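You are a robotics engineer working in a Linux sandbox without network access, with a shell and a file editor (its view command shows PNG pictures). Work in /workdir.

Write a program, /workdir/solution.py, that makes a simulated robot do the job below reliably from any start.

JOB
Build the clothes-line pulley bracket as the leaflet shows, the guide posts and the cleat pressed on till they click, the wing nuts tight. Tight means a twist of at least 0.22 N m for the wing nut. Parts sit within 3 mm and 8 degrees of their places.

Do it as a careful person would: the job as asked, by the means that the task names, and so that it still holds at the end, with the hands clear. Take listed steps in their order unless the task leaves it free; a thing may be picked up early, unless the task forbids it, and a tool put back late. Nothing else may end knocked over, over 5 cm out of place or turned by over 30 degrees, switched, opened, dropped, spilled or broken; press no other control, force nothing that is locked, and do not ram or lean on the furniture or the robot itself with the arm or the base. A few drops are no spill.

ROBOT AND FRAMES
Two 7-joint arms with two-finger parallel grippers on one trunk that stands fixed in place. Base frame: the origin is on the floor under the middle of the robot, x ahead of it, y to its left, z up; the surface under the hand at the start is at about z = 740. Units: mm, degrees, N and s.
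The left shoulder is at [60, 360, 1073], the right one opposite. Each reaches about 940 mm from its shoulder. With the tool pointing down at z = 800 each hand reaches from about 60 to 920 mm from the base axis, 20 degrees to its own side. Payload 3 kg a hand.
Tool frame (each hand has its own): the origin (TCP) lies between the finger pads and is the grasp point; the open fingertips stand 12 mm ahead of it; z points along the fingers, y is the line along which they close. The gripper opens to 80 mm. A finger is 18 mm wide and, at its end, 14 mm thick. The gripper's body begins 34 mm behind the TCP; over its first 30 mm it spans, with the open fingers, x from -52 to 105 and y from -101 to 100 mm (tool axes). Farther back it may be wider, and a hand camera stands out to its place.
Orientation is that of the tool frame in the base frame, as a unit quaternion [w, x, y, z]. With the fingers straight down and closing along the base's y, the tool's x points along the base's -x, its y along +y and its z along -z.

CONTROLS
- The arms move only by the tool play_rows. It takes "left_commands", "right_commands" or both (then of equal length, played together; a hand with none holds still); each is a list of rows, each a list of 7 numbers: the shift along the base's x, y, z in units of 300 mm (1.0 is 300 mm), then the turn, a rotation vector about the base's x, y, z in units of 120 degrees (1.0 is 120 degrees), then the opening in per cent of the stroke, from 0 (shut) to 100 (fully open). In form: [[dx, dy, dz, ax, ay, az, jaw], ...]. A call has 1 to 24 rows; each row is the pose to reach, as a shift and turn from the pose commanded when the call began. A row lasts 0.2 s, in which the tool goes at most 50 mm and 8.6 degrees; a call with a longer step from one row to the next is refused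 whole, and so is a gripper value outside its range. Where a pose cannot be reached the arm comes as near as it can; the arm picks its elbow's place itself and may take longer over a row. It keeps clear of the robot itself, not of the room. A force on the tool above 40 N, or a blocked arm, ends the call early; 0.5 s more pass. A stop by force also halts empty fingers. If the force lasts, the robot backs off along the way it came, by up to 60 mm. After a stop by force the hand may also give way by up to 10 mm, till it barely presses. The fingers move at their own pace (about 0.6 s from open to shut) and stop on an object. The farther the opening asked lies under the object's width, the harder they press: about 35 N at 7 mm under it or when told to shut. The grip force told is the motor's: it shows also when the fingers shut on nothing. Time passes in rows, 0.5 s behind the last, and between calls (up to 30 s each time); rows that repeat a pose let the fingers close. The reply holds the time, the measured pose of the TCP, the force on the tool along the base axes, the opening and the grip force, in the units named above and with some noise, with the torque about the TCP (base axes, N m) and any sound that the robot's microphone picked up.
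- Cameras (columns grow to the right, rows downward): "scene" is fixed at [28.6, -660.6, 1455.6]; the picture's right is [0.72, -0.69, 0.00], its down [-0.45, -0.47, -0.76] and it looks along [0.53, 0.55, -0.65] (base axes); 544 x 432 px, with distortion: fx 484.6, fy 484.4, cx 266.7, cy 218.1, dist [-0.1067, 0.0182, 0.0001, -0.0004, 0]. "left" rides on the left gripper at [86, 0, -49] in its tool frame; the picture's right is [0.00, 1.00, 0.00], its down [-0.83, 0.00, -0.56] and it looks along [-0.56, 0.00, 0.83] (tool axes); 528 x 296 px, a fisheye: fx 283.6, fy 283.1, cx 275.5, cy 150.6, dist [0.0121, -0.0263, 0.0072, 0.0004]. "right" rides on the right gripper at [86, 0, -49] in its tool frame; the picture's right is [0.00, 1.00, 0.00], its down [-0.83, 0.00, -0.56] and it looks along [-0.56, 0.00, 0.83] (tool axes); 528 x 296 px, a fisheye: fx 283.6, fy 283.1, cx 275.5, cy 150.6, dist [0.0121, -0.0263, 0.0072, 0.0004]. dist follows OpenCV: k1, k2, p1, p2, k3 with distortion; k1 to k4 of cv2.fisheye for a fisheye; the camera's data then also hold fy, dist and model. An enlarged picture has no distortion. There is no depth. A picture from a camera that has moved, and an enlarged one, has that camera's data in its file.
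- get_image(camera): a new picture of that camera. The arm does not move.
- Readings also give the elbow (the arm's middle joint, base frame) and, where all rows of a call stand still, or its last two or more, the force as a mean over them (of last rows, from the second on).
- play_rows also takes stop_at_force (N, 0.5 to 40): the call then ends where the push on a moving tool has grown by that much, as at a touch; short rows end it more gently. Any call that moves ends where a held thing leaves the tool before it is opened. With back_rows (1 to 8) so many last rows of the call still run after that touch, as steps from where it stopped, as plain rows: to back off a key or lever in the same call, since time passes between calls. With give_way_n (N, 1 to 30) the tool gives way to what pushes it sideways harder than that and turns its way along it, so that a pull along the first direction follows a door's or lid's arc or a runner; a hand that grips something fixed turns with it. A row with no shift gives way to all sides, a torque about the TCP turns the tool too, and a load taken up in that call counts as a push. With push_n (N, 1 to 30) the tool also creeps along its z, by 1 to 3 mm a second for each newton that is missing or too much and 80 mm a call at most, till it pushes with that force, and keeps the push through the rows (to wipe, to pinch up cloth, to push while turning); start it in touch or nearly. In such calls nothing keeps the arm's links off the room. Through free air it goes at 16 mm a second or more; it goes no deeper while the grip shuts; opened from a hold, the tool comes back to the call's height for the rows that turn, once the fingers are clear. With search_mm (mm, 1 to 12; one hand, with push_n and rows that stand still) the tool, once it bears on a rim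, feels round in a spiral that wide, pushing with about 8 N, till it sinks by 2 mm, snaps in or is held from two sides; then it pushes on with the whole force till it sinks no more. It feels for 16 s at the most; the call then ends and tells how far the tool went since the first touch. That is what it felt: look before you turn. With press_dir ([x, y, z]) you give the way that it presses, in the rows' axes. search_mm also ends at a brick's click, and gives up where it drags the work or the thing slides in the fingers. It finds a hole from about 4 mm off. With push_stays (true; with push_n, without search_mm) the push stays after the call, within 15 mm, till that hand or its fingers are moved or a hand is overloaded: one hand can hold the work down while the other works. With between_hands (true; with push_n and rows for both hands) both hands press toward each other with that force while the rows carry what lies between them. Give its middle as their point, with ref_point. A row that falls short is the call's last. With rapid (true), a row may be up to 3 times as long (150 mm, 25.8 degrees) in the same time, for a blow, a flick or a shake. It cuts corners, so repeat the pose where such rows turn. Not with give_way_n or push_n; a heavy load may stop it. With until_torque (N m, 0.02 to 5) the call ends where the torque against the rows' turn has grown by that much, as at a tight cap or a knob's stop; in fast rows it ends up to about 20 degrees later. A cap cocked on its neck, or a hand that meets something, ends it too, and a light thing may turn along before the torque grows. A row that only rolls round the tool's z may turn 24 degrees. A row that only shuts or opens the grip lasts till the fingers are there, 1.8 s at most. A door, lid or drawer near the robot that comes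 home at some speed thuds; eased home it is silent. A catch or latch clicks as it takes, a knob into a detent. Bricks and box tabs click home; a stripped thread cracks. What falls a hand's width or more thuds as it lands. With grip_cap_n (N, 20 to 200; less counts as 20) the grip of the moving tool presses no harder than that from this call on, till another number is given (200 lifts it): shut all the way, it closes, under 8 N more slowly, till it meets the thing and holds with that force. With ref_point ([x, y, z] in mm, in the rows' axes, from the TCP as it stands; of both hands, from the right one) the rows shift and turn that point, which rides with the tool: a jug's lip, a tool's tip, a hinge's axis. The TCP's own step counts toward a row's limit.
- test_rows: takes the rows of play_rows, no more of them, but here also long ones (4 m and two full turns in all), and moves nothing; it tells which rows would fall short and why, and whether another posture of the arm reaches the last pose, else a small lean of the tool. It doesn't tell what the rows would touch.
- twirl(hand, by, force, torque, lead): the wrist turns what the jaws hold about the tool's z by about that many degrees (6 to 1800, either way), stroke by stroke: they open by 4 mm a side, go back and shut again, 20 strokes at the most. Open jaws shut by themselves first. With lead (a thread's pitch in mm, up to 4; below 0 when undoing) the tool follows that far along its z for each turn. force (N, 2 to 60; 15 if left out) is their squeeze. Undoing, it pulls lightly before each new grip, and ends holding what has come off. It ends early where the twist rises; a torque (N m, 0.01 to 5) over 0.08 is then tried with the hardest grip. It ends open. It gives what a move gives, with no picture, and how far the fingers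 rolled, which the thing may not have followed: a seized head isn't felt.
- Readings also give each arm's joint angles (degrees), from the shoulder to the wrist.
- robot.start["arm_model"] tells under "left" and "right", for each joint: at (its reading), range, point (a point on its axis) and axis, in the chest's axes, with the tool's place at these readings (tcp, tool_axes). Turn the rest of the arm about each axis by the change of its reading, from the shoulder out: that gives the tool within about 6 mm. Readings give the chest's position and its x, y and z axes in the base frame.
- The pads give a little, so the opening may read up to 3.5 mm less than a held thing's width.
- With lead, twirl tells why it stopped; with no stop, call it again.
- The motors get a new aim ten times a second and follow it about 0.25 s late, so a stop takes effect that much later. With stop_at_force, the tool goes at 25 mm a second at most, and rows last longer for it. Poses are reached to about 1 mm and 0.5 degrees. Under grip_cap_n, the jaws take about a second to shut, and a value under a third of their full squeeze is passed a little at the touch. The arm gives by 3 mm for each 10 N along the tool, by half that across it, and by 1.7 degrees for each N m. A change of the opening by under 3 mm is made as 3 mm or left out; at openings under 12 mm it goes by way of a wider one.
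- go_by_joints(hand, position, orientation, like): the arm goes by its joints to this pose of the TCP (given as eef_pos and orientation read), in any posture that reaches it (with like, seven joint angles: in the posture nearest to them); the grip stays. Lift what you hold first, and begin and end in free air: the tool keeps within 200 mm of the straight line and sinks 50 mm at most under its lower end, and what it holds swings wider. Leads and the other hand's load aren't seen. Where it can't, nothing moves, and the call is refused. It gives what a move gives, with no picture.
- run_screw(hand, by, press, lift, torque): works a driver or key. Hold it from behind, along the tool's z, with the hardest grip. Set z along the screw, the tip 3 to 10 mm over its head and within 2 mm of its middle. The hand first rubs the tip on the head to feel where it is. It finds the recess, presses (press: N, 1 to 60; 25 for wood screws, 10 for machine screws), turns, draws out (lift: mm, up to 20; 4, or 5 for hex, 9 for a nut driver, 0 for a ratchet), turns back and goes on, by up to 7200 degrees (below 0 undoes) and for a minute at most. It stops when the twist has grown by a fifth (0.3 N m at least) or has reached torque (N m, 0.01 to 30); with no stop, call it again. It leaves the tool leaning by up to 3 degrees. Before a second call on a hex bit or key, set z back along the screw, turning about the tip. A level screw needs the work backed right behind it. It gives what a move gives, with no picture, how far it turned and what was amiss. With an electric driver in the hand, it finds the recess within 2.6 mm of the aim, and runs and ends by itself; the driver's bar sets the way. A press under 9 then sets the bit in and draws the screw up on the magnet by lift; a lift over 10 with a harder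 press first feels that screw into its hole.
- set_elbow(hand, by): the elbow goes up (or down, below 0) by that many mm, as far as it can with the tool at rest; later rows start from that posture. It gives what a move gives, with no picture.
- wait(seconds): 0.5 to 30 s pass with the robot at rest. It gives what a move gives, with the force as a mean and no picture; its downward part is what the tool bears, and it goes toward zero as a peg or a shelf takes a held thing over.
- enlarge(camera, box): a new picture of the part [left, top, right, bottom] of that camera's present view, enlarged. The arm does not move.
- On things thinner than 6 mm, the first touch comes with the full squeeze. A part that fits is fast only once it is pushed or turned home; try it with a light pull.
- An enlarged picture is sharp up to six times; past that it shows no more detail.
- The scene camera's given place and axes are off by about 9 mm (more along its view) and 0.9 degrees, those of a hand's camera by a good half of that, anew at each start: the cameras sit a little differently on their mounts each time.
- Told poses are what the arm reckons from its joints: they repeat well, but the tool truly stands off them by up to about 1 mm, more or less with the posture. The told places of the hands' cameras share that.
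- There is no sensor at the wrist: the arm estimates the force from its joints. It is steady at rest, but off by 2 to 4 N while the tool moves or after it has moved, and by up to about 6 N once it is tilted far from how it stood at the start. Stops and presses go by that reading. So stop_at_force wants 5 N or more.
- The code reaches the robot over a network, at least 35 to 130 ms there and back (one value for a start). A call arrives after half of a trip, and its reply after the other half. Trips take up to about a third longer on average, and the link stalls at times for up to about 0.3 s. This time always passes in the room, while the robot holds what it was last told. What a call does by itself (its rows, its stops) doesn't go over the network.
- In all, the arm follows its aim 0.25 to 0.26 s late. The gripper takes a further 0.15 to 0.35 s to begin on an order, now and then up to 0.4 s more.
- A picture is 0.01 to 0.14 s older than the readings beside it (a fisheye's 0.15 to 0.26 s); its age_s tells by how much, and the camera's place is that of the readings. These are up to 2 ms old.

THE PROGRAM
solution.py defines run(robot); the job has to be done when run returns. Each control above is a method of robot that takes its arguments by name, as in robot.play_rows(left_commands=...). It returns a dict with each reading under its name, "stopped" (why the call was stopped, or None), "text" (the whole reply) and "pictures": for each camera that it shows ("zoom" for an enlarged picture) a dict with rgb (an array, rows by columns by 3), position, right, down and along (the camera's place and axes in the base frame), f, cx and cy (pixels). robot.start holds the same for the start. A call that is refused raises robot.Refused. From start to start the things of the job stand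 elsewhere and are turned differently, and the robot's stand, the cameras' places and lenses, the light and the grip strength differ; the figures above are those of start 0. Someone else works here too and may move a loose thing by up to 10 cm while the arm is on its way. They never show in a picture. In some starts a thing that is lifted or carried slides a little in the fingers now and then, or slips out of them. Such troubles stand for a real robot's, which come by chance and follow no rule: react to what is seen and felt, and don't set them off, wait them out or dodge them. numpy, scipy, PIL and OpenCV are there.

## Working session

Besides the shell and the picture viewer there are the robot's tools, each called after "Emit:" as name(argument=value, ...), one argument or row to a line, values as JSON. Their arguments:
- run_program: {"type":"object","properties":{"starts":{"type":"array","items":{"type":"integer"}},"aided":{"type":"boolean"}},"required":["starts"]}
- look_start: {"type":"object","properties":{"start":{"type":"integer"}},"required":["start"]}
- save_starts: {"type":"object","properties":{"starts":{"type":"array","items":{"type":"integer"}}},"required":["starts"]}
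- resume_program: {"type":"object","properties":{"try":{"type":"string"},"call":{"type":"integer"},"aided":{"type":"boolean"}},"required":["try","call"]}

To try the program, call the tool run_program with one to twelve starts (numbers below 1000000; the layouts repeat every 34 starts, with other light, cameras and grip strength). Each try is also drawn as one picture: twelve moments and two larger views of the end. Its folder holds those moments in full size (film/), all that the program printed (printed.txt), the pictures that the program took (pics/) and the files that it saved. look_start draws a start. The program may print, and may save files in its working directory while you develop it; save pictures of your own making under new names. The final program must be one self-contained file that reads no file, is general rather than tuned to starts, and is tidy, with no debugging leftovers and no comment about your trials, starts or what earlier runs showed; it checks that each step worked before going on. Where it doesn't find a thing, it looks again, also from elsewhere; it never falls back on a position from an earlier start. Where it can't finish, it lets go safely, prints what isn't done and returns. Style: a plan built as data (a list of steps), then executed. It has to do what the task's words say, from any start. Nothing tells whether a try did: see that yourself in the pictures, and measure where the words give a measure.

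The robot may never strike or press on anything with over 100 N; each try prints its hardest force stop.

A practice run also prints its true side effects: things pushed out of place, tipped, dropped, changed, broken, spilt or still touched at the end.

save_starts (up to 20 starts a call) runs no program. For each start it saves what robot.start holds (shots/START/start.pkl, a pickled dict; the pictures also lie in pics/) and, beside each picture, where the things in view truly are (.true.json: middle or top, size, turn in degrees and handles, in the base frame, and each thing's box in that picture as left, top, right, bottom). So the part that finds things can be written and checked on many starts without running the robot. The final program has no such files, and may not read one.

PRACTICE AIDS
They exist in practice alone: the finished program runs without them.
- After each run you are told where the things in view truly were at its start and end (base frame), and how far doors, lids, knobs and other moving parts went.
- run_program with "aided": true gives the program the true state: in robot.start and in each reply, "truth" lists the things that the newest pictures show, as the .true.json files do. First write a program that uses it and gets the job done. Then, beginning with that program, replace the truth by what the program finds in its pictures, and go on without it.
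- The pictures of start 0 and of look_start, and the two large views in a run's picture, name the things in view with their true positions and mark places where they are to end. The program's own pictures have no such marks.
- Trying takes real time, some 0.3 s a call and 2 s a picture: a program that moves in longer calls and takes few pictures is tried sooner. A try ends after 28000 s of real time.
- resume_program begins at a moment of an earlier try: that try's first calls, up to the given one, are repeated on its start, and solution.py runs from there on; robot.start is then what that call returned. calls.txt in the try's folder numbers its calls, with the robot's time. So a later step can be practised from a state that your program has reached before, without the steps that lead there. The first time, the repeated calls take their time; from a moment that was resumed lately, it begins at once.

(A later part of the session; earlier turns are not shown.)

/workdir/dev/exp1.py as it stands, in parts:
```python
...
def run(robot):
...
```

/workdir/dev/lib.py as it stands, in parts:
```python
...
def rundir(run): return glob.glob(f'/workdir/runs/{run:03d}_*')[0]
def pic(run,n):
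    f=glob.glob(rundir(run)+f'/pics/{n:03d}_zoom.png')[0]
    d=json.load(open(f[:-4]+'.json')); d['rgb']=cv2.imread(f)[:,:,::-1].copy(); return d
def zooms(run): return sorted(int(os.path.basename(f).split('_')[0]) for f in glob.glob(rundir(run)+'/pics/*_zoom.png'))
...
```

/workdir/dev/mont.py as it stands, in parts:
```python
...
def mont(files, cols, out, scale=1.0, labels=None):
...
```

```bash
cd /workdir; ls; ls runs dev src; wc -l src/*; cat src/10_geometry.py
```

```text
__pycache__
dev
pics
runs
shots
solution.py
src
start0
dev:
a.png
b.png
base0.py
cal0L.npy
exp1.py
kin0.py
leaf.png
lib.py
lib0.py
meas.py
mk.sh
mont.py
scenes0.png
scenes1.png
scenes2.png
t1.py
truth.py

runs:
003_start14
004_start0
005_start14
006_start0
007_start0
008_start0
008_start11
008_start12
008_start14
008_start15
008_start2
008_start3
008_start9

src:
10_geometry.py
20_shapes.py
30_vision.py
40_arm.py
  144 src/10_geometry.py
  102 src/20_shapes.py
  165 src/30_vision.py
  102 src/40_arm.py
  513 total
import math
from dataclasses import dataclass, field

import cv2
import numpy as np
from scipy.spatial import ConvexHull
from scipy.spatial.transform import Rotation

TABLE = 740.0
EX, EY, EZ = np.eye(3)


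class Trouble(Exception):
    """One attempt at a step went wrong."""


# ---------------------------------------------------------------- poses (4 x 4, mm and degrees)

def shift(x=0.0, y=0.0, z=0.0):
    pose = np.eye(4)
    pose[:3, 3] = x, y, z
    return pose


def turn(x=0.0, y=0.0, z=0.0):
    """A turn by a rotation vector."""
    pose = np.eye(4)
    pose[:3, :3] = cv2.Rodrigues(np.radians([x, y, z]))[0]
    return pose


def inverse(pose):
    back = np.eye(4)
    back[:3, :3] = pose[:3, :3].T
    back[:3, 3] = -pose[:3, :3].T @ pose[:3, 3]
    return back


def carry(pose, points):
    return np.asarray(points, float) @ pose[:3, :3].T + pose[:3, 3]


def place_of(pose):
    return pose[:3, 3].copy()


def moved_to(pose, place):
    return shift(*(place - place_of(pose))) @ pose


def turn_between(old, new):
    return Rotation.from_matrix(new[:3, :3] @ old[:3, :3].T).as_rotvec(degrees=True)


def nudged(pose, change):
    """The pose shifted by change[:3] and turned about its own origin by change[3:6]."""
    return moved_to(turn(*change[3:6]) @ pose, place_of(pose) + change[:3])


def length(vector):
    return float(np.linalg.norm(vector))


def bearing(vector):
    return math.degrees(math.atan2(vector[1], vector[0]))


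def toward(angle):
    return np.array([math.cos(math.radians(angle)), math.sin(math.radians(angle)), 0.0])


def wrapped(angle, period=360.0):
    return (angle + period / 2) % period - period / 2


def tool_pose(place, heading, tilt=0.0):
    """Fingers down, the camera's side facing `heading`; a positive tilt raises the camera."""
    return shift(*place) @ turn(z=heading) @ turn(y=-tilt) @ np.diag([1.0, -1.0, -1.0, 1.0])


# ---------------------------------------------------------------- arm kinematics

class Kinematics:
    def __init__(self, model, chest):
        self.zero = np.array(model["at"], float)
        self.low, self.high = np.array(model["range"], float).T
        self.points = carry(chest, model["point"])
        axes = np.array(model["axis"], float) @ chest[:3, :3].T
        self.axes = axes / np.linalg.norm(axes, axis=1, keepdims=True)
        tool = shift(*model["tcp"])
        tool[:3, :3] = Rotation.from_matrix(np.array(model["tool_axes"]).T).as_matrix()
        self.tool = chest @ tool
        self.shoulder = self.points[0]

    def forward(self, joints):
        """The tool's pose, and each joint's place and axis."""
        turns = Rotation.from_rotvec(self.axes * (joints - self.zero)[:, None], degrees=True).as_matrix()
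        steps = np.tile(np.eye(4), (7, 1, 1))
        steps[:, :3, :3] = turns
        steps[:, :3, 3] = self.points - np.einsum("ijk,ik->ij", turns, self.points)
        for index in range(1, 7):
            steps[index] = steps[index - 1] @ steps[index]
        points = np.einsum("ijk,ik->ij", steps[:, :3, :3], self.points) + steps[:, :3, 3]
        return steps[6] @ self.tool, points, np.einsum("ijk,ik->ij", steps[:, :3, :3], self.axes)

    def solve(self, pose, seed, relax=True):
        """Joint angles for the pose, starting from seed; None when it is out of reach."""
        joints = np.array(seed, float)
        middle, half = (self.high + self.low) / 2, (self.high - self.low) / 2
        for count in range(30):
            tool, points, axes = self.forward(joints)
            error = np.r_[(pose[:3, 3] - tool[:3, 3]) / 200, np.radians(turn_between(tool, pose))]
            relaxing = relax and count < 14
            if length(error) < 1e-3 and not relaxing:
                return joints
            jacobian = np.vstack([np.cross(axes, tool[:3, 3] - points).T / 200, axes.T])
            back = jacobian.T @ np.linalg.inv(jacobian @ jacobian.T + 1e-3 * np.eye(6))
            change = back @ error
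            if relaxing:
                used = (joints - middle) / half
                pull = -0.8 * used ** 5
                pull[[2, 4]] -= used[[2, 4]] * (0.5, 0.1)
                change += pull - back @ (jacobian @ pull)
            change *= min(1.0, 0.5 / max(np.abs(change).max(), 1e-9))
            joints = np.clip(joints + np.degrees(change), self.low + 7, self.high - 7)
        return None

    def strain(self, joints):
        """Small for an easy posture: far from the limits, elbow up and not stretched."""
        margin = np.minimum(joints - self.low, self.high - joints)
        stretch = max(0.0, 60 - joints[3]) + max(0.0, 20 - abs(joints[5]))
        return float(np.maximum(0, 30 - margin).sum() + stretch + 0.5 * abs(joints[2]) + 0.1 * abs(joints[4]))

    def posture(self, pose):
        """The easiest joint angles for the pose, or None."""
        wrist = place_of(pose) - 207 * pose[:3, 2]
        if length(wrist - self.shoulder) > 800:
            return None
        sense = np.sign(self.axes[0, 2])
        swing = bearing(wrist - self.shoulder)
        roll = sense * (swing + 180 - bearing(pose[:3, 0]))
        rolls = [r for r in (wrapped(roll) - 360, wrapped(roll)) if self.low[6] - 60 < r < self.high[6] + 60]
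        found = [self.solve(pose, [sense * swing, 35, 0, 105, 0, 50, r]) for r in rolls]
        return min((joints for joints in found if joints is not None), key=self.strain, default=None)
```

```bash
cd /workdir; cat src/20_shapes.py src/30_vision.py
```

```text
# ---------------------------------------------------------------- shapes

def box(xs, ys, zs):
    return np.array([(x, y, z) for x in xs for y in ys for z in zs], float)


def ring(radius, z, x=0.0, sides=32):
    angles = np.arange(sides) * 2 * math.pi / sides
    return np.c_[x + radius * np.cos(angles), radius * np.sin(angles), np.full(sides, float(z))]


def lathe(*profile, x=0.0, sides=32):
    return np.vstack([ring(radius, z, x, sides) for radius, z in profile])


def slab(outline, thickness):
    return np.array([(x, side * thickness / 2, z) for x, z in outline for side in (-1, 1)], float)


class Shape:
    """Convex pieces and the mouths of their holes, as points along every edge."""

    def __init__(self, pieces, mouths=(), spacing=1.0):
        self.pieces = pieces
        self.corners = np.vstack(pieces)
        self.faces = []
        rows = []
        for index, corners in enumerate(pieces):
            hull = ConvexHull(corners)
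            self.faces.append(np.unique(hull.equations.round(5), axis=0))
            for face, neighbours in enumerate(hull.neighbors):
                for other in neighbours[neighbours > face]:
                    sides = hull.equations[[face, other], :3]
                    if sides[0] @ sides[1] < 0.9999:
                        ends = corners[np.intersect1d(hull.simplices[face], hull.simplices[other])]
                        rows += self._along(*ends, sides, index, sides[0] @ sides[1] < 0.5, spacing)
        for loop, up in mouths:
            for start, end in zip(loop, np.roll(loop, 1, axis=0)):
                rows += self._along(start, end, [up * EZ, up * EZ], -1, True, spacing)
        points, tangents, sides, owners, sharp, weights = (np.array(column) for column in zip(*rows))
        keep = np.ones(len(points), bool)
        for index, faces in enumerate(self.faces):
            buried = (points @ faces[:, :3].T + faces[:, 3]).max(1) < 0.05
            keep &= ~buried | (owners == index) | (owners < 0)
        self.points, self.tangents, self.sides = points[keep], tangents[keep], sides[keep]
        self.sharp, self.weights = sharp[keep], weights[keep]

    @staticmethod
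    def _along(start, end, sides, owner, sharp, spacing):
        span = length(end - start)
        count = max(1, round(span / spacing))
        return [(start + (end - start) * (k + 0.5) / count, (end - start) / span, sides, owner, sharp,
                 span / count / spacing) for k in range(count)]

    def hides(self, points, eye):
        hidden = np.zeros(len(points), bool)
        for faces in self.faces:
            depth = points @ faces[:, :3].T + faces[:, 3] + 0.1
            rate = (eye - points) @ faces[:, :3].T
            crossing = -depth / np.where(np.abs(rate) < 1e-9, 1e-9, rate)
            enters = np.where(rate < 0, crossing, 0).max(1)
            hidden |= np.maximum(enters, 0) < np.where(rate >= 0, crossing, 1).min(1)
        return hidden

    def edges(self, eye):
        """Points, tangents and weights of the edges seen from `eye`; creases count less than outlines."""
        facing = np.einsum("ijk,ik->ij", self.sides, eye - self.points) > 0
        outline = facing[:, 0] != facing[:, 1]
        seen = np.flatnonzero(outline | (facing[:, 0] & self.sharp))
        seen = seen[~self.hides(self.points[seen], eye)]
        return self.points[seen], self.tangents[seen], self.weights[seen] * np.where(outline[seen], 1.0, 0.4)


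# The bracket's frame: origin on the table under the middle peg, x toward the free end.
DECK, PEG_TOP, STUD_TOP, TONGUE_TOP = 18.0, 29.0, 59.5, 28.0
PEGS, STUDS, TONGUE = (-80.0, 0.0, 80.0), (-120.0, -40.0, 40.0, 120.0), 176.0
WING = [(7, 2.2), (10, 2.4), (19.7, 13.5), (20, 17), (18.3, 20.5), (16.5, 21), (13.2, 20.8), (7, 11.6)]

BRACKET_PIECES = [
    np.vstack([box((-196, 194), (-17, 17), (0.7, DECK - 0.7)), box((-196, 193.5), (-16.3, 16.3), (0, DECK))]),
    box((194, 197), (-16.5, 16.5), (0.5, DECK - 0.5)),
    box((-201, -196), (-50, 50), (0, 62)),
    slab([(-196, DECK), (-170, DECK), (-196, DECK + 30)], 4),
    slab([(TONGUE + x, z) for x, z in ((-3.7, DECK), (3.7, DECK), (-3.7, 26), (3.7, 26), (-2.5, TONGUE_TOP),
                                      (2.5, TONGUE_TOP))], 16),
    *[lathe((3.5, DECK), (3.5, PEG_TOP - 1.5), (2.3, PEG_TOP), x=x, sides=16) for x in PEGS],
    *[lathe((4, DECK), (4, STUD_TOP - 2), (2.9, STUD_TOP), x=x, sides=16) for x in STUDS],
]
SHAPES = {
    "post": Shape([lathe((7, 0), (7, 20.6), (6.6, 21))]),
    "bush": Shape([lathe((11, 0), (11, 2.1), (10.5, 2.6)), lathe((7, 2.6), (7, 20.5), (5.8, 22))],
                  [(ring(4.35, 22), 1)]),
    "pulley": Shape([lathe((25.9, 1), (25.9, 2.5), (20, 8.5)), lathe((20, 8.5), (25.9, 14.5), (25.9, 16)),
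                     lathe((11.3, 0), (11.3, 17))], [(ring(7.4, 16), 1)], 1.5),
    "bar": Shape([box((-140, 140), (-12.5, 12.5), (0, 8))], [(ring(4.65, 8, x, 16), 1) for x in STUDS], 1.5),
    "nut": Shape([lathe((8, 0), (8, 10.6), (7.2, 11.6)), slab(WING, 4), slab([(-x, z) for x, z in WING], 4)]),
    "cleat": Shape([box((-12, 12), (-7, 7), (0, 16)),
                    slab([(-12, 16), (12, 16), (-26, 22), (26, 22), (-26, 25), (26, 25)], 14)]),
    "bracket": Shape(BRACKET_PIECES, spacing=1.5),
}


# ---------------------------------------------------------------- pictures and outline fitting

class View:
    """An enlarged picture; `mount` corrects the camera's told place and axes."""

    def __init__(self, picture, mount):
        self.rgb = np.ascontiguousarray(picture["rgb"])
        self.focal = float(picture["f"])
        self.centre = np.array([picture["cx"], picture["cy"]], float)
        self.size = np.array(self.rgb.shape[1::-1])
        self.told = shift(*picture["position"])
        axes = np.array([picture["right"], picture["down"], picture["along"]], float).T
        self.told[:3, :3] = Rotation.from_matrix(axes).as_matrix()
        self.remount(mount)
        self.fingers = None
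        tone = np.log(self.rgb.astype(np.float32) + 25)
        crisp = cv2.GaussianBlur(tone, (0, 0), 1.2) - cv2.GaussianBlur(tone, (0, 0), 4.0)
        self.slopes = [cv2.Sobel(crisp, cv2.CV_32F, *order, scale=1 / 8) for order in ((1, 0), (0, 1))]
        self.grain = max(float(np.median(np.linalg.norm(self.slopes[0], axis=2))), 0.0012)

    def remount(self, mount):
        self.camera = self.camera_for(mount)

    def camera_for(self, mount):
        return self.told @ nudged(np.eye(4), mount)

    def pixels(self, pose, points, camera=None):
        local = carry(inverse(self.camera if camera is None else camera) @ pose, points)
        return self.centre + self.focal * local[..., :2] / np.maximum(local[..., 2:], 1.0)

    def on_level(self, pixels, z):
        flat = (np.asarray(pixels, float) - self.centre) / self.focal
        rays = np.concatenate([flat, np.ones_like(flat[..., :1])], -1) @ self.camera[:3, :3].T
        eye = place_of(self.camera)
        return eye + rays * (z - eye[2]) / np.minimum(rays[..., 2:], -1e-3)

    def scale_at(self, point):
        """Pixels per mm."""
        return self.focal / carry(inverse(self.camera), point)[2]

    def edges(self, shape, pose, others=()):
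        """Points (in the shape's frame), pixels, normals and weights of the edges in this picture."""
        eye = place_of(self.camera)
        points, tangents, weights = shape.edges(carry(inverse(pose), eye))
        pixels = self.pixels(pose, points)
        ahead = self.pixels(pose, points + 0.1 * tangents) - pixels
        span = np.linalg.norm(ahead, axis=1) + 1e-9
        weights = weights * np.minimum(1, span / np.percentile(span, 80))
        seen = ((pixels > 4) & (pixels < self.size - 5)).all(1)
        for other, other_pose in [*others, *([self.fingers] if self.fingers else [])]:
            back = inverse(other_pose)
            seen &= ~other.hides(carry(back @ pose, points), carry(back, eye))
        return points[seen], pixels[seen], (ahead[:, ::-1] * (1, -1) / span[:, None])[seen], weights[seen]

    def nearest_edges(self, pixels, normals, reach):
        """For each point, how far along its normal the picture has an edge, and how surely (0 to 1)."""
        steps = np.arange(-math.ceil(reach) - 1, math.ceil(reach) + 2)
        where = (pixels[:, None] + steps[None, :, None] * normals[:, None]).astype(np.float32)
        across, down = (cv2.remap(slope, where, None, cv2.INTER_LINEAR) for slope in self.slopes)
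        nx, ny = normals[:, None, None, 0], normals[:, None, None, 1]
        strength = np.linalg.norm(across * nx + down * ny, axis=2)
        clean = strength - 1.2 * np.linalg.norm(across * ny - down * nx, axis=2)
        before, here, after = strength[:, :-2], strength[:, 1:-1], strength[:, 2:]
        sure = np.clip(clean[:, 1:-1] / (4 * self.grain) - 0.3, 0, 1) * ((here >= before) & (here > after))
        merit = sure * np.sqrt(here) * np.exp(-0.5 * (steps[1:-1] / reach) ** 2)
        pick = np.arange(len(pixels)), merit.argmax(1)
        bend = np.minimum(before[pick] + after[pick] - 2 * here[pick], -1e-9)
        fine = np.clip(0.5 * (before[pick] - after[pick]) / bend, -0.5, 0.5)
        return steps[1:-1][pick[1]] + fine, sure[pick]

    def silhouette(self, shape, pose):
        mask = np.zeros(self.rgb.shape[:2], np.uint8)
        for corners in shape.pieces:
            pixels = np.clip(self.pixels(pose, corners), -9000, 9000)
            cv2.fillConvexPoly(mask, cv2.convexHull(np.round(pixels).astype(np.int32)), 1)
        return mask


def fit_outline(shape, views, pose_of, leeway, reaches=(2.5, 1.5, 0.8, 0.5, 0.4), others=(), mount_of=None):
    """The parameters, each kept within about its leeway, for which the shape's edges lie on the pictures'."""
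    leeway = np.array(leeway, float)
    values = np.zeros(len(leeway))
    for reach in reaches:
        matches = []
        for view in views:
            if mount_of:
                view.remount(mount_of(values))
            points, pixels, normals, weights = view.edges(shape, pose_of(values), others)
            if len(points) < 8:
                continue
            scale = view.scale_at(carry(pose_of(values), points.mean(0)))
            offsets, sure = view.nearest_edges(pixels, normals, max(2.0, reach * scale))
            matches.append((view, points, normals / scale, pixels + offsets[:, None] * normals, weights * sure))
        if not matches:
            break

        def misses(trial):
            pose = pose_of(trial)
            return np.concatenate([
                ((view.pixels(pose, points, mount_of and view.camera_for(mount_of(trial))) - goal) * normals).sum(1)
                for view, points, normals, goal, _ in matches])

        weights = np.concatenate([match[4] for match in matches])
        base, start = misses(values), values.copy()
        slopes = np.array([(misses(values + step) - base) / 1e-3 for step in 1e-3 * np.eye(len(values))]).T
        for width in (1.0, 0.5, 0.3, 0.3):
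            trust = weights / (1 + ((base + slopes @ (values - start)) / (width * reach)) ** 2) / 0.3 ** 2
            normal = slopes.T @ (slopes * trust[:, None]) + np.diag(leeway ** -2)
            values = np.linalg.solve(normal, slopes.T @ (trust * (slopes @ start - base)))
    return values


def support(shape, view, pose, others=(), within=0.45):
    """The share of the shape's edges that the picture shows within so many mm."""
    points, pixels, normals, weights = view.edges(shape, pose, others)
    if len(points) < 8:
        return 0.0
    reach = max(1.5, within * view.scale_at(carry(pose, points.mean(0))))
    offsets, sure = view.nearest_edges(pixels, normals, reach)
    return float((weights * sure * (np.abs(offsets) <= reach)).sum() / weights.sum())


def refine(shape, view, pose, leeway, others=(), **options):
    """The pose fitted to the picture, with a leeway for each shift and turn (0 holds it)."""
    free = np.flatnonzero(leeway)

    def pose_of(values):
        change = np.zeros(6)
        change[free] = values
        return nudged(pose, change)

    return pose_of(fit_outline(shape, [view], pose_of, np.array(leeway, float)[free], others=others, **options))


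def best_matches(shape, view, poses, reach, others=(), count=4):
    """Slides each pose up to `reach` mm over the picture; the best few, moved to where they match."""
    pitch, bins = 3, 12
    scale = view.scale_at(place_of(poses[0]))
    span = max(1, round(reach * scale / pitch))
    across, down = view.slopes
    xx, xy, yy = (across * across).sum(2), (across * down).sum(2), (down * down).sum(2)
    maps = []
    for angle in np.arange(bins) * math.pi / bins:
        along = xx * math.cos(angle) ** 2 + xy * math.sin(2 * angle) + yy * math.sin(angle) ** 2
        clean = np.sqrt(np.maximum(along, 0)) - 1.5 * np.sqrt(np.maximum(xx + yy - along, 0))
        sure = cv2.dilate(np.clip(clean / (5 * view.grain) - 0.4, 0, 1), np.ones((5, 5), np.uint8))
        maps.append(np.pad(cv2.GaussianBlur(sure, (0, 0), 1.5)[::pitch, ::pitch], span + 1))
    windows = np.lib.stride_tricks.sliding_window_view(np.array(maps), (2 * span + 1,) * 2, axis=(1, 2))
    found = []
    for pose in poses:
        points, pixels, normals, weights = view.edges(shape, pose, others)
        if len(points) < 8:
            continue
        some = slice(None, None, 1 + len(points) // 200)
        columns, rows = np.round(pixels[some] / pitch).astype(int).T + 1
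        which = np.round(np.arctan2(normals[some, 1], normals[some, 0]) * bins / math.pi).astype(int) % bins
        scores = np.tensordot(weights[some] / weights[some].sum(), windows[which, rows, columns], 1)
        row, column = np.unravel_index(scores.argmax(), scores.shape)
        middle = carry(pose, points.mean(0))
        there = view.on_level(view.pixels(np.eye(4), middle) + pitch * np.array([column - span, row - span]),
                              middle[2])
        found.append((float(scores.max()), shift(*(there - middle)) @ pose))
    return [pose for _, pose in sorted(found, key=lambda match: -match[0])[:count]]
```

```bash
cd /workdir; cat src/40_arm.py dev/exp1.py dev/lib.py dev/mk.sh dev/truth.py dev/mont.py dev/meas.py
```

```text
# ---------------------------------------------------------------- one arm

def finger_pieces(opening):
    pieces = []
    for side in (-1, 1):
        def span(inner, outer):
            return side * (opening / 2 + inner), side * (opening / 2 + outer)
        pieces.append(box((-9.6, 9.6), span(-0.6, 16), (-6.8, 12.4)))
        pieces.append(np.vstack([box((-10, 10), span(8, 19), (-5,)), box((-12, 12), span(12, 38), (-36,))]))
    return pieces


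class Arm:
    def __init__(self, robot, hand):
        start = robot.start
        self.robot, self.hand = robot, hand
        chest = shift(*start["chest position"])
        chest[:3, :3] = np.array(start["chest axes"]).T
        self.kinematics = Kinematics(start["arm_model"][hand], chest)
        self._note(start)
        self.aim = self.pose
        self.jaw = 80.0
        self.mount = np.zeros(6)
        self.lens = start["pictures"][hand]
        self.camera = inverse(self.pose) @ View(self.lens, self.mount).told

    def _note(self, reply):
        def reading(name):
            return np.array(reply[f"{self.hand}_{name}"], float)
        self.pose = shift(*reading("eef_pos"))
        self.pose[:3, :3] = Rotation.from_quat(np.roll(reading("orientation"), -1)).as_matrix()
        self.joints, self.force, self.moment = reading("joint angles"), reading("force"), reading("moment")
        self.width = float(reading("gripper_width"))
        self.reply = reply
        return reply

    def call(self, name, **arguments):
        return self._note(getattr(self.robot, name)(**arguments))

    def play(self, poses, **options):
        """Plays one row for each pose; tells why the call was stopped, if it was."""
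        rows = [[*((place_of(pose) - place_of(self.aim)) / 300), *(turn_between(self.aim, pose) / 120),
                 self.jaw / 0.8] for pose in poses]
        reply = self.call("play_rows", **{f"{self.hand}_commands": np.array(rows).tolist()}, **options)
        self.aim = self.pose if reply["stopped"] or "push_n" in options else poses[-1]
        return reply["stopped"]

    def glide(self, pose, step=45.0, rest=0, **options):
        """Goes to the pose in a straight line."""
        change = np.r_[place_of(pose) - place_of(self.aim), turn_between(self.aim, pose)]
        count = max(1, math.ceil(max(length(change[:3]) / step, length(change[3:]) / 8.2)))
        poses = [nudged(self.aim, change * (k + 1) / count) for k in range(count)] + [pose] * rest
        for first in range(0, len(poses), 24):
            stopped = self.play(poses[first:first + 24], **options)
            if stopped:
                return stopped
        return None

    def settle(self, pose, within=0.3):
        """Takes out what is left between the measured pose and the wanted one."""
        for _ in range(3):
            miss = np.r_[place_of(pose) - place_of(self.pose), turn_between(self.pose, pose)]
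            if length(miss[:2]) < within and abs(miss[2]) < 2 * within and length(miss[3:]) < within:
                break
            if length(miss) > 5:
                raise Trouble("the hand did not get to its place")
            self.play([nudged(self.aim, miss)] * 2)
        self.aim = pose

    def set_jaw(self, opening, **options):
        self.jaw = float(np.clip(opening, 0, 80))
        return self.play([self.aim], **options)

    def swing(self, pose, joints):
        """Goes to the pose by the joints, into the given posture."""
        orientation = np.roll(Rotation.from_matrix(pose[:3, :3]).as_quat(), 1)
        reply = self.call("go_by_joints", hand=self.hand, position=place_of(pose).tolist(),
                          orientation=orientation.tolist(), like=joints.tolist())
        self.aim = self.pose if reply["stopped"] else pose
        return reply["stopped"]

    def lens_pixel(self, x, y):
        """Where a direction (x, y, 1) in the camera's frame lies in its fisheye picture."""
        lens, radius = self.lens, math.hypot(x, y) + 1e-9
        angle = math.atan(radius)
        bent = angle * (1 + sum(k * angle ** (2 * n + 2) for n, k in enumerate(lens["dist"])))
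        return lens["cx"] + lens["f"] * bent * x / radius, lens["cy"] + lens["fy"] * bent * y / radius

    def look(self, point, radius):
        """An enlarged picture that reaches about `radius` mm round the point."""
        local = carry(inverse(self.pose @ self.camera @ nudged(np.eye(4), self.mount)), point)
        x, y, half = np.array([local[0], local[1], radius]) / max(local[2], 20.0)
        rows, columns = self.lens["rgb"].shape[:2]
        (left, one), (right, other) = self.lens_pixel(x - half, y), self.lens_pixel(x + half, y)
        row = np.clip((one + other) / 2, 5, rows - 5)
        frame = np.clip(left, 0, columns - 20), row - 5, np.clip(right, 20, columns), row + 5
        reply = self.robot.enlarge(camera=self.hand, box=[int(round(value)) for value in frame])
        view = View(reply["pictures"]["zoom"], self.mount)
        view.fingers = Shape(finger_pieces(self.width), spacing=50), self.pose
        return view

def go(A,pose):
    q=A.kinematics.posture(pose)
    if q is None: print('NOIK',place_of(pose)); return False
    try: s=A.swing(pose,q)
    except A.robot.Refused as e: print('REF',e); return False
    if s: print('STOP',s)
    return True
def run(robot):
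    L,R=Arm(robot,'left'),Arm(robot,'right')
    T={t['name']:t for t in robot.start['truth']}
    print(robot.start['truth'])
    park={L:tool_pose([330,520,1080],180),R:tool_pose([330,-520,1080],180)}
    go(R,park[R])
    for A,y,ys in [(L,280,(100,440)),(R,-220,(-60,-370))]:
        go(A,tool_pose([560,y,1110],180,28))
        for yy in ys: A.look([520,yy,TABLE],240); print('SURVEY',A.hand)
        go(A,tool_pose([650,y,1110],180,5))
        for yy in ys: A.look([800,yy,TABLE],230); print('SURVEY',A.hand)
        if 'keeper bar' in T:
            b=T['keeper bar']; c=np.array(b['centre']); e=toward(b['yaw'])
            if (e[1]>0)!=(A is L): e=-e
            P=c+e*80
            for h,dz,d in [(180,110,0),(-80 if A is R else 80,110,0),(120 if A is R else -120,110,0),(180,110,-70)]:
                if go(A,tool_pose(P+[d-20,0,dz],h)): A.look(P,75); print('CAL',A.hand,A.reply['time'])
        go(A,park[A])
import glob,json,sys,time,pickle,os
exec(''.join(open(f).read() for f in sorted(glob.glob('/workdir/src/*.py'))))
from mont import mont
np.set_printoptions(suppress=True,linewidth=200,precision=2)
def rundir(run): return glob.glob(f'/workdir/runs/{run:03d}_*')[0]
def pic(run,n):
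    f=glob.glob(rundir(run)+f'/pics/{n:03d}_zoom.png')[0]
    d=json.load(open(f[:-4]+'.json')); d['rgb']=cv2.imread(f)[:,:,::-1].copy(); return d
def zooms(run): return sorted(int(os.path.basename(f).split('_')[0]) for f in glob.glob(rundir(run)+'/pics/*_zoom.png'))
def draw(view,shape,pose,im=None,others=(),txt=None):
    im=view.rgb[:,:,::-1].copy() if im is None else im
    pts,px,n,w=view.edges(shape,pose,others)
    for p,ww in zip(px,w): cv2.circle(im,tuple(np.round(p*8).astype(int)),8,(255,0,255) if ww>.5 else (255,255,0),-1,cv2.LINE_AA,3)
    if txt: cv2.putText(im,txt,(4,im.shape[0]-8),0,0.7,(0,255,255),2)
    return im
#!/bin/bash
# builds solution.py from src and an optional experiment file
cd /workdir; cat src/*.py $@ > solution.py; python3 -m py_compile solution.py
import json,glob,pickle
def truth(s):
    T={}
    for c in ['scene','left','right']:
        d=json.load(open(f'/workdir/shots/{s}/pics/000_{c}.true.json'))
        for t in d['things']:
            T[(t['name'],tuple(t['centre']))]=t
    return sorted(T.values(),key=lambda t:t['name'])
if __name__=='__main__':
    for s in range(34):
        d=pickle.load(open(f'/workdir/shots/{s}/start.pkl','rb'))
        print(s,d['left_eef_pos'],d['right_eef_pos'],d['chest position'], d['pictures']['scene']['position'])
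        T=truth(s)
        names=sorted(set(t['name'] for t in T))
        for n in names:
            L=[t for t in T if t['name']==n]
            print('   ',n,L[0]['size'],' '.join('(%d,%d,%d|%d,%d)'%(*t['centre'],t['yaw'],t['tilt']) for t in L))
import sys, cv2, numpy as np
def mont(files, cols, out, scale=1.0, labels=None):
    ims=[cv2.imread(f) if isinstance(f,str) else f for f in files]
    h=max(i.shape[0] for i in ims); w=max(i.shape[1] for i in ims)
    rows=(len(ims)+cols-1)//cols
    M=np.zeros((rows*h,cols*w,3),np.uint8)
    for k,i in enumerate(ims):
        r,c=divmod(k,cols)
        M[r*h:r*h+i.shape[0],c*w:c*w+i.shape[1]]=i
        if labels: cv2.putText(M,str(labels[k]),(c*w+4,r*h+16),cv2.FONT_HERSHEY_SIMPLEX,0.55,(0,255,255),2)
    if scale!=1: M=cv2.resize(M,None,fx=scale,fy=scale,interpolation=cv2.INTER_CUBIC if scale>1 else cv2.INTER_AREA)
    cv2.imwrite(out,M)
if __name__=='__main__':
    mont(sys.argv[4:],int(sys.argv[1]),sys.argv[3],float(sys.argv[2]),[f.split('/')[-1][:-4] for f in sys.argv[4:]])
from lib0 import *
import json,glob
from scipy.optimize import least_squares
from scipy.ndimage import map_coordinates
def load(run,n,cal=None):
    f=glob.glob(f'/workdir/runs/{run:03d}_*/pics/{n:03d}_*.png')[0]
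    d=json.load(open(f[:-4]+'.json')); d['rgb']=cv2.imread(f)[:,:,::-1].copy()
    if cal is not None: d=fix(d,cal)
    return d
def fix(d,cal):
    d=dict(d); R=np.array([d['right'],d['down'],d['along']]).T
    U,_,V=np.linalg.svd(R); R=U@V
    d['position']=np.array(d['position'])+R@cal[:3]; R=R@Rot.from_rotvec(np.radians(cal[3:6])).as_matrix()
    d['right'],d['down'],d['along']=R.T
    return d
def back(d,uv,z):
    uv=np.asarray(uv,float)
    r=((uv[...,0]-d['cx'])/d['f'])[...,None]*d['right']+((uv[...,1]-d['cy'])/d['f'])[...,None]*d['down']+d['along']
    return d['position']+r*((z-d['position'][2])/r[...,2])[...,None]
def green_contour(d):
    im=d['rgb'].astype(np.float32); g=cv2.GaussianBlur((im[...,1]-im[...,0])/(im[...,1]+im[...,0]+5),(0,0),0.7)
    m=(g>0.03).astype(np.uint8); c=max(cv2.findContours(m,0,1)[0],key=cv2.contourArea)[:,0].astype(float)[::6]
    n=c-c.mean(0); n/=np.linalg.norm(n,axis=1)[:,None]; t=np.arange(-4,4.01,.25)
    P=c[:,None]+t[None,:,None]*n[:,None]
    v=np.stack([map_coordinates(im[...,k],[P[...,1],P[...,0]],order=1) for k in range(3)],-1)
    gr=np.linalg.norm(v[:,4:]-v[:,:-4],axis=2)**2; tt=t[2:-2]
    w=np.maximum(gr-0.4*gr.max(1,keepdims=True),0)
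    return c+((w*tt).sum(1)/w.sum(1))[:,None]*n
if __name__=='__main__':
    ids=[13,18,24,29,34,38,43,48,53]
    D=[load(7,i) for i in ids]; C=[green_contour(d) for d in D]
    def res(x,free):
        out=[]
        for d,c in zip(D,C):
            e=fix(d,x[:6]); A=back(e,c,x[8])[:,:2]-x[6:8]; B=back(e,c,x[9])[:,:2]-x[6:8]
            # distance from the axis to the ray's segment between the two heights
            r=np.minimum(np.linalg.norm(A,axis=1),np.linalg.norm(B,axis=1))-x[10]
            out.append(r)
        return out if free else np.concatenate(out)
    x0=np.r_[np.zeros(6),653,336,756,741,26]
    s=least_squares(res,x0,args=(False,),loss='soft_l1',f_scale=0.1,x_scale=[1,1,1,.3,.3,.3,1,1,1,1,.2])
    print(s.x.round(2),[r.std().round(2) for r in res(s.x,True)])
    np.save('cal0L.npy',s.x[:6])
def rect(d,O,ex,ey,half,s=12,grid=5):
    n=int(2*half*s); g=(np.arange(n)-n/2)/s
    P=np.array(O,float)+g[None,:,None]*np.array(ex,float)+g[:,None,None]*np.array(ey,float)
    uv=project(d,P).astype(np.float32)
    im=cv2.remap(d['rgb'][:,:,::-1].copy(),uv[...,0],uv[...,1],cv2.INTER_CUBIC)
    im=(255*(im/255.)**0.7).astype(np.uint8)
    ov=im.copy()
    for k in range(-int(half//grid),int(half//grid)+1):
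        c=int(round(n/2+k*grid*s)); col=(255,0,255) if k==0 else (255,255,0)
        cv2.line(ov,(c,0),(c,n),col,1); cv2.line(ov,(0,c),(n,c),col,1)
        cv2.putText(im,str(k*grid),(c+1,n-4),0,0.35,(0,0,255),1); cv2.putText(im,str(k*grid),(1,c-2),0,0.35,(0,0,255),1)
    return cv2.addWeighted(im,.7,ov,.3,0)
def dirv(a): return np.array([math.cos(math.radians(a)),math.sin(math.radians(a)),0])
```

```bash
cd /workdir; python3 - <<'E'
import re
s=open('dev/lib.py').read()
s=s.replace("def rundir(run): return glob.glob(f'/workdir/runs/{run:03d}_*')[0]","def rundir(run):\n    if isinstance(run,tuple): return f'/workdir/runs/{run[0]:03d}_start{run[1]}'\n    return glob.glob(f'/workdir/runs/{run:03d}_*')[0]")
open('dev/lib.py','w').write(s)
E
cd dev; python3 - <<'E'
from lib import *
r=(8,3)
z=zooms(r); print(z)
mont([pic(r,n)['rgb'][:,:,::-1] for n in z],4,'a.png',0.8,z)
E
ls /workdir/runs/008_start3 /workdir/runs/008_start3/pics | head -30; head -c 1500 /workdir/runs/008_start3/printed.txt
```

```text
[3, 4, 7, 8, 10, 13, 15, 18, 21, 23, 25, 26, 28, 31, 33, 36]
/workdir/runs/008_start3:
calls.txt
film
film.png
pics
printed.txt
solution.py

/workdir/runs/008_start3/pics:
000_left.json
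000_left.png
000_right.json
000_right.png
000_scene.json
000_scene.png
003_zoom.json
003_zoom.png
004_zoom.json
004_zoom.png
007_zoom.json
007_zoom.png
008_zoom.json
008_zoom.png
010_zoom.json
010_zoom.png
013_zoom.json
013_zoom.png
015_zoom.json
015_zoom.png
018_zoom.json
[{'name': 'pulley bracket arm', 'centre': [475.0, 138.0, 771.0], 'size': [398.0, 100.0, 62.0], 'yaw': 94.0, 'tilt': 0, 'foot_top_z': [740.0, 802.0]}, {'name': 'keeper bar', 'centre': [618.0, 110.0, 758.0], 'size': [280.0, 25.0, 8.0], 'yaw': -105.0, 'tilt': 0, 'foot_top_z': [754.0, 762.0]}, {'name': 'flanged bush', 'centre': [522.0, -150.0, 751.0], 'size': [22.0, 21.0, 22.0], 'yaw': 107.0, 'tilt': 0, 'foot_top_z': [740.0, 762.0]}, {'name': 'line pulley', 'centre': [827.0, 445.0, 748.0], 'size': [52.0, 52.0, 17.0], 'yaw': -147.0, 'tilt': 0, 'foot_top_z': [740.0, 757.0]}, {'name': 'flanged bush', 'centre': [759.0, -139.0, 751.0], 'size': [22.0, 21.0, 22.0], 'yaw': -21.0, 'tilt': 0, 'foot_top_z': [740.0, 762.0]}, {'name': 'line pulley', 'centre': [617.0, 482.0, 748.0], 'size': [52.0, 52.0, 17.0], 'yaw': -148.0, 'tilt': 0, 'foot_top_z': [740.0, 757.0]}, {'name': 'flanged bush', 'centre': [699.0, 53.0, 751.0], 'size': [22.0, 21.0, 22.0], 'yaw': -85.0, 'tilt': 0, 'foot_top_z': [740.0, 762.0]}, {'name': 'line pulley', 'centre': [634.0, 333.0, 748.0], 'size': [52.0, 52.0, 17.0], 'yaw': -165.0, 'tilt': 0, 'foot_top_z': [740.0, 757.0]}, {'name': 'flanged bush', 'centre': [477.0, -174.0, 751.0], 'size': [22.0, 21.0, 22.0], 'yaw': -174.0, 'tilt': 0, 'foot_top_z': [740.0, 762.0]}, {'name': 'line pulley', 'centre': [427.0, 423.0, 748.0], 'size': [52.0, 52.0, 17.0], 'yaw': 40.0, 'tilt': 0, 'foot_top_z': [740.0, 757.0]}, {'name': 'wing nut', 'centre': [856.0, -140.0, 748.0], 'size': [40.0, 16
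```

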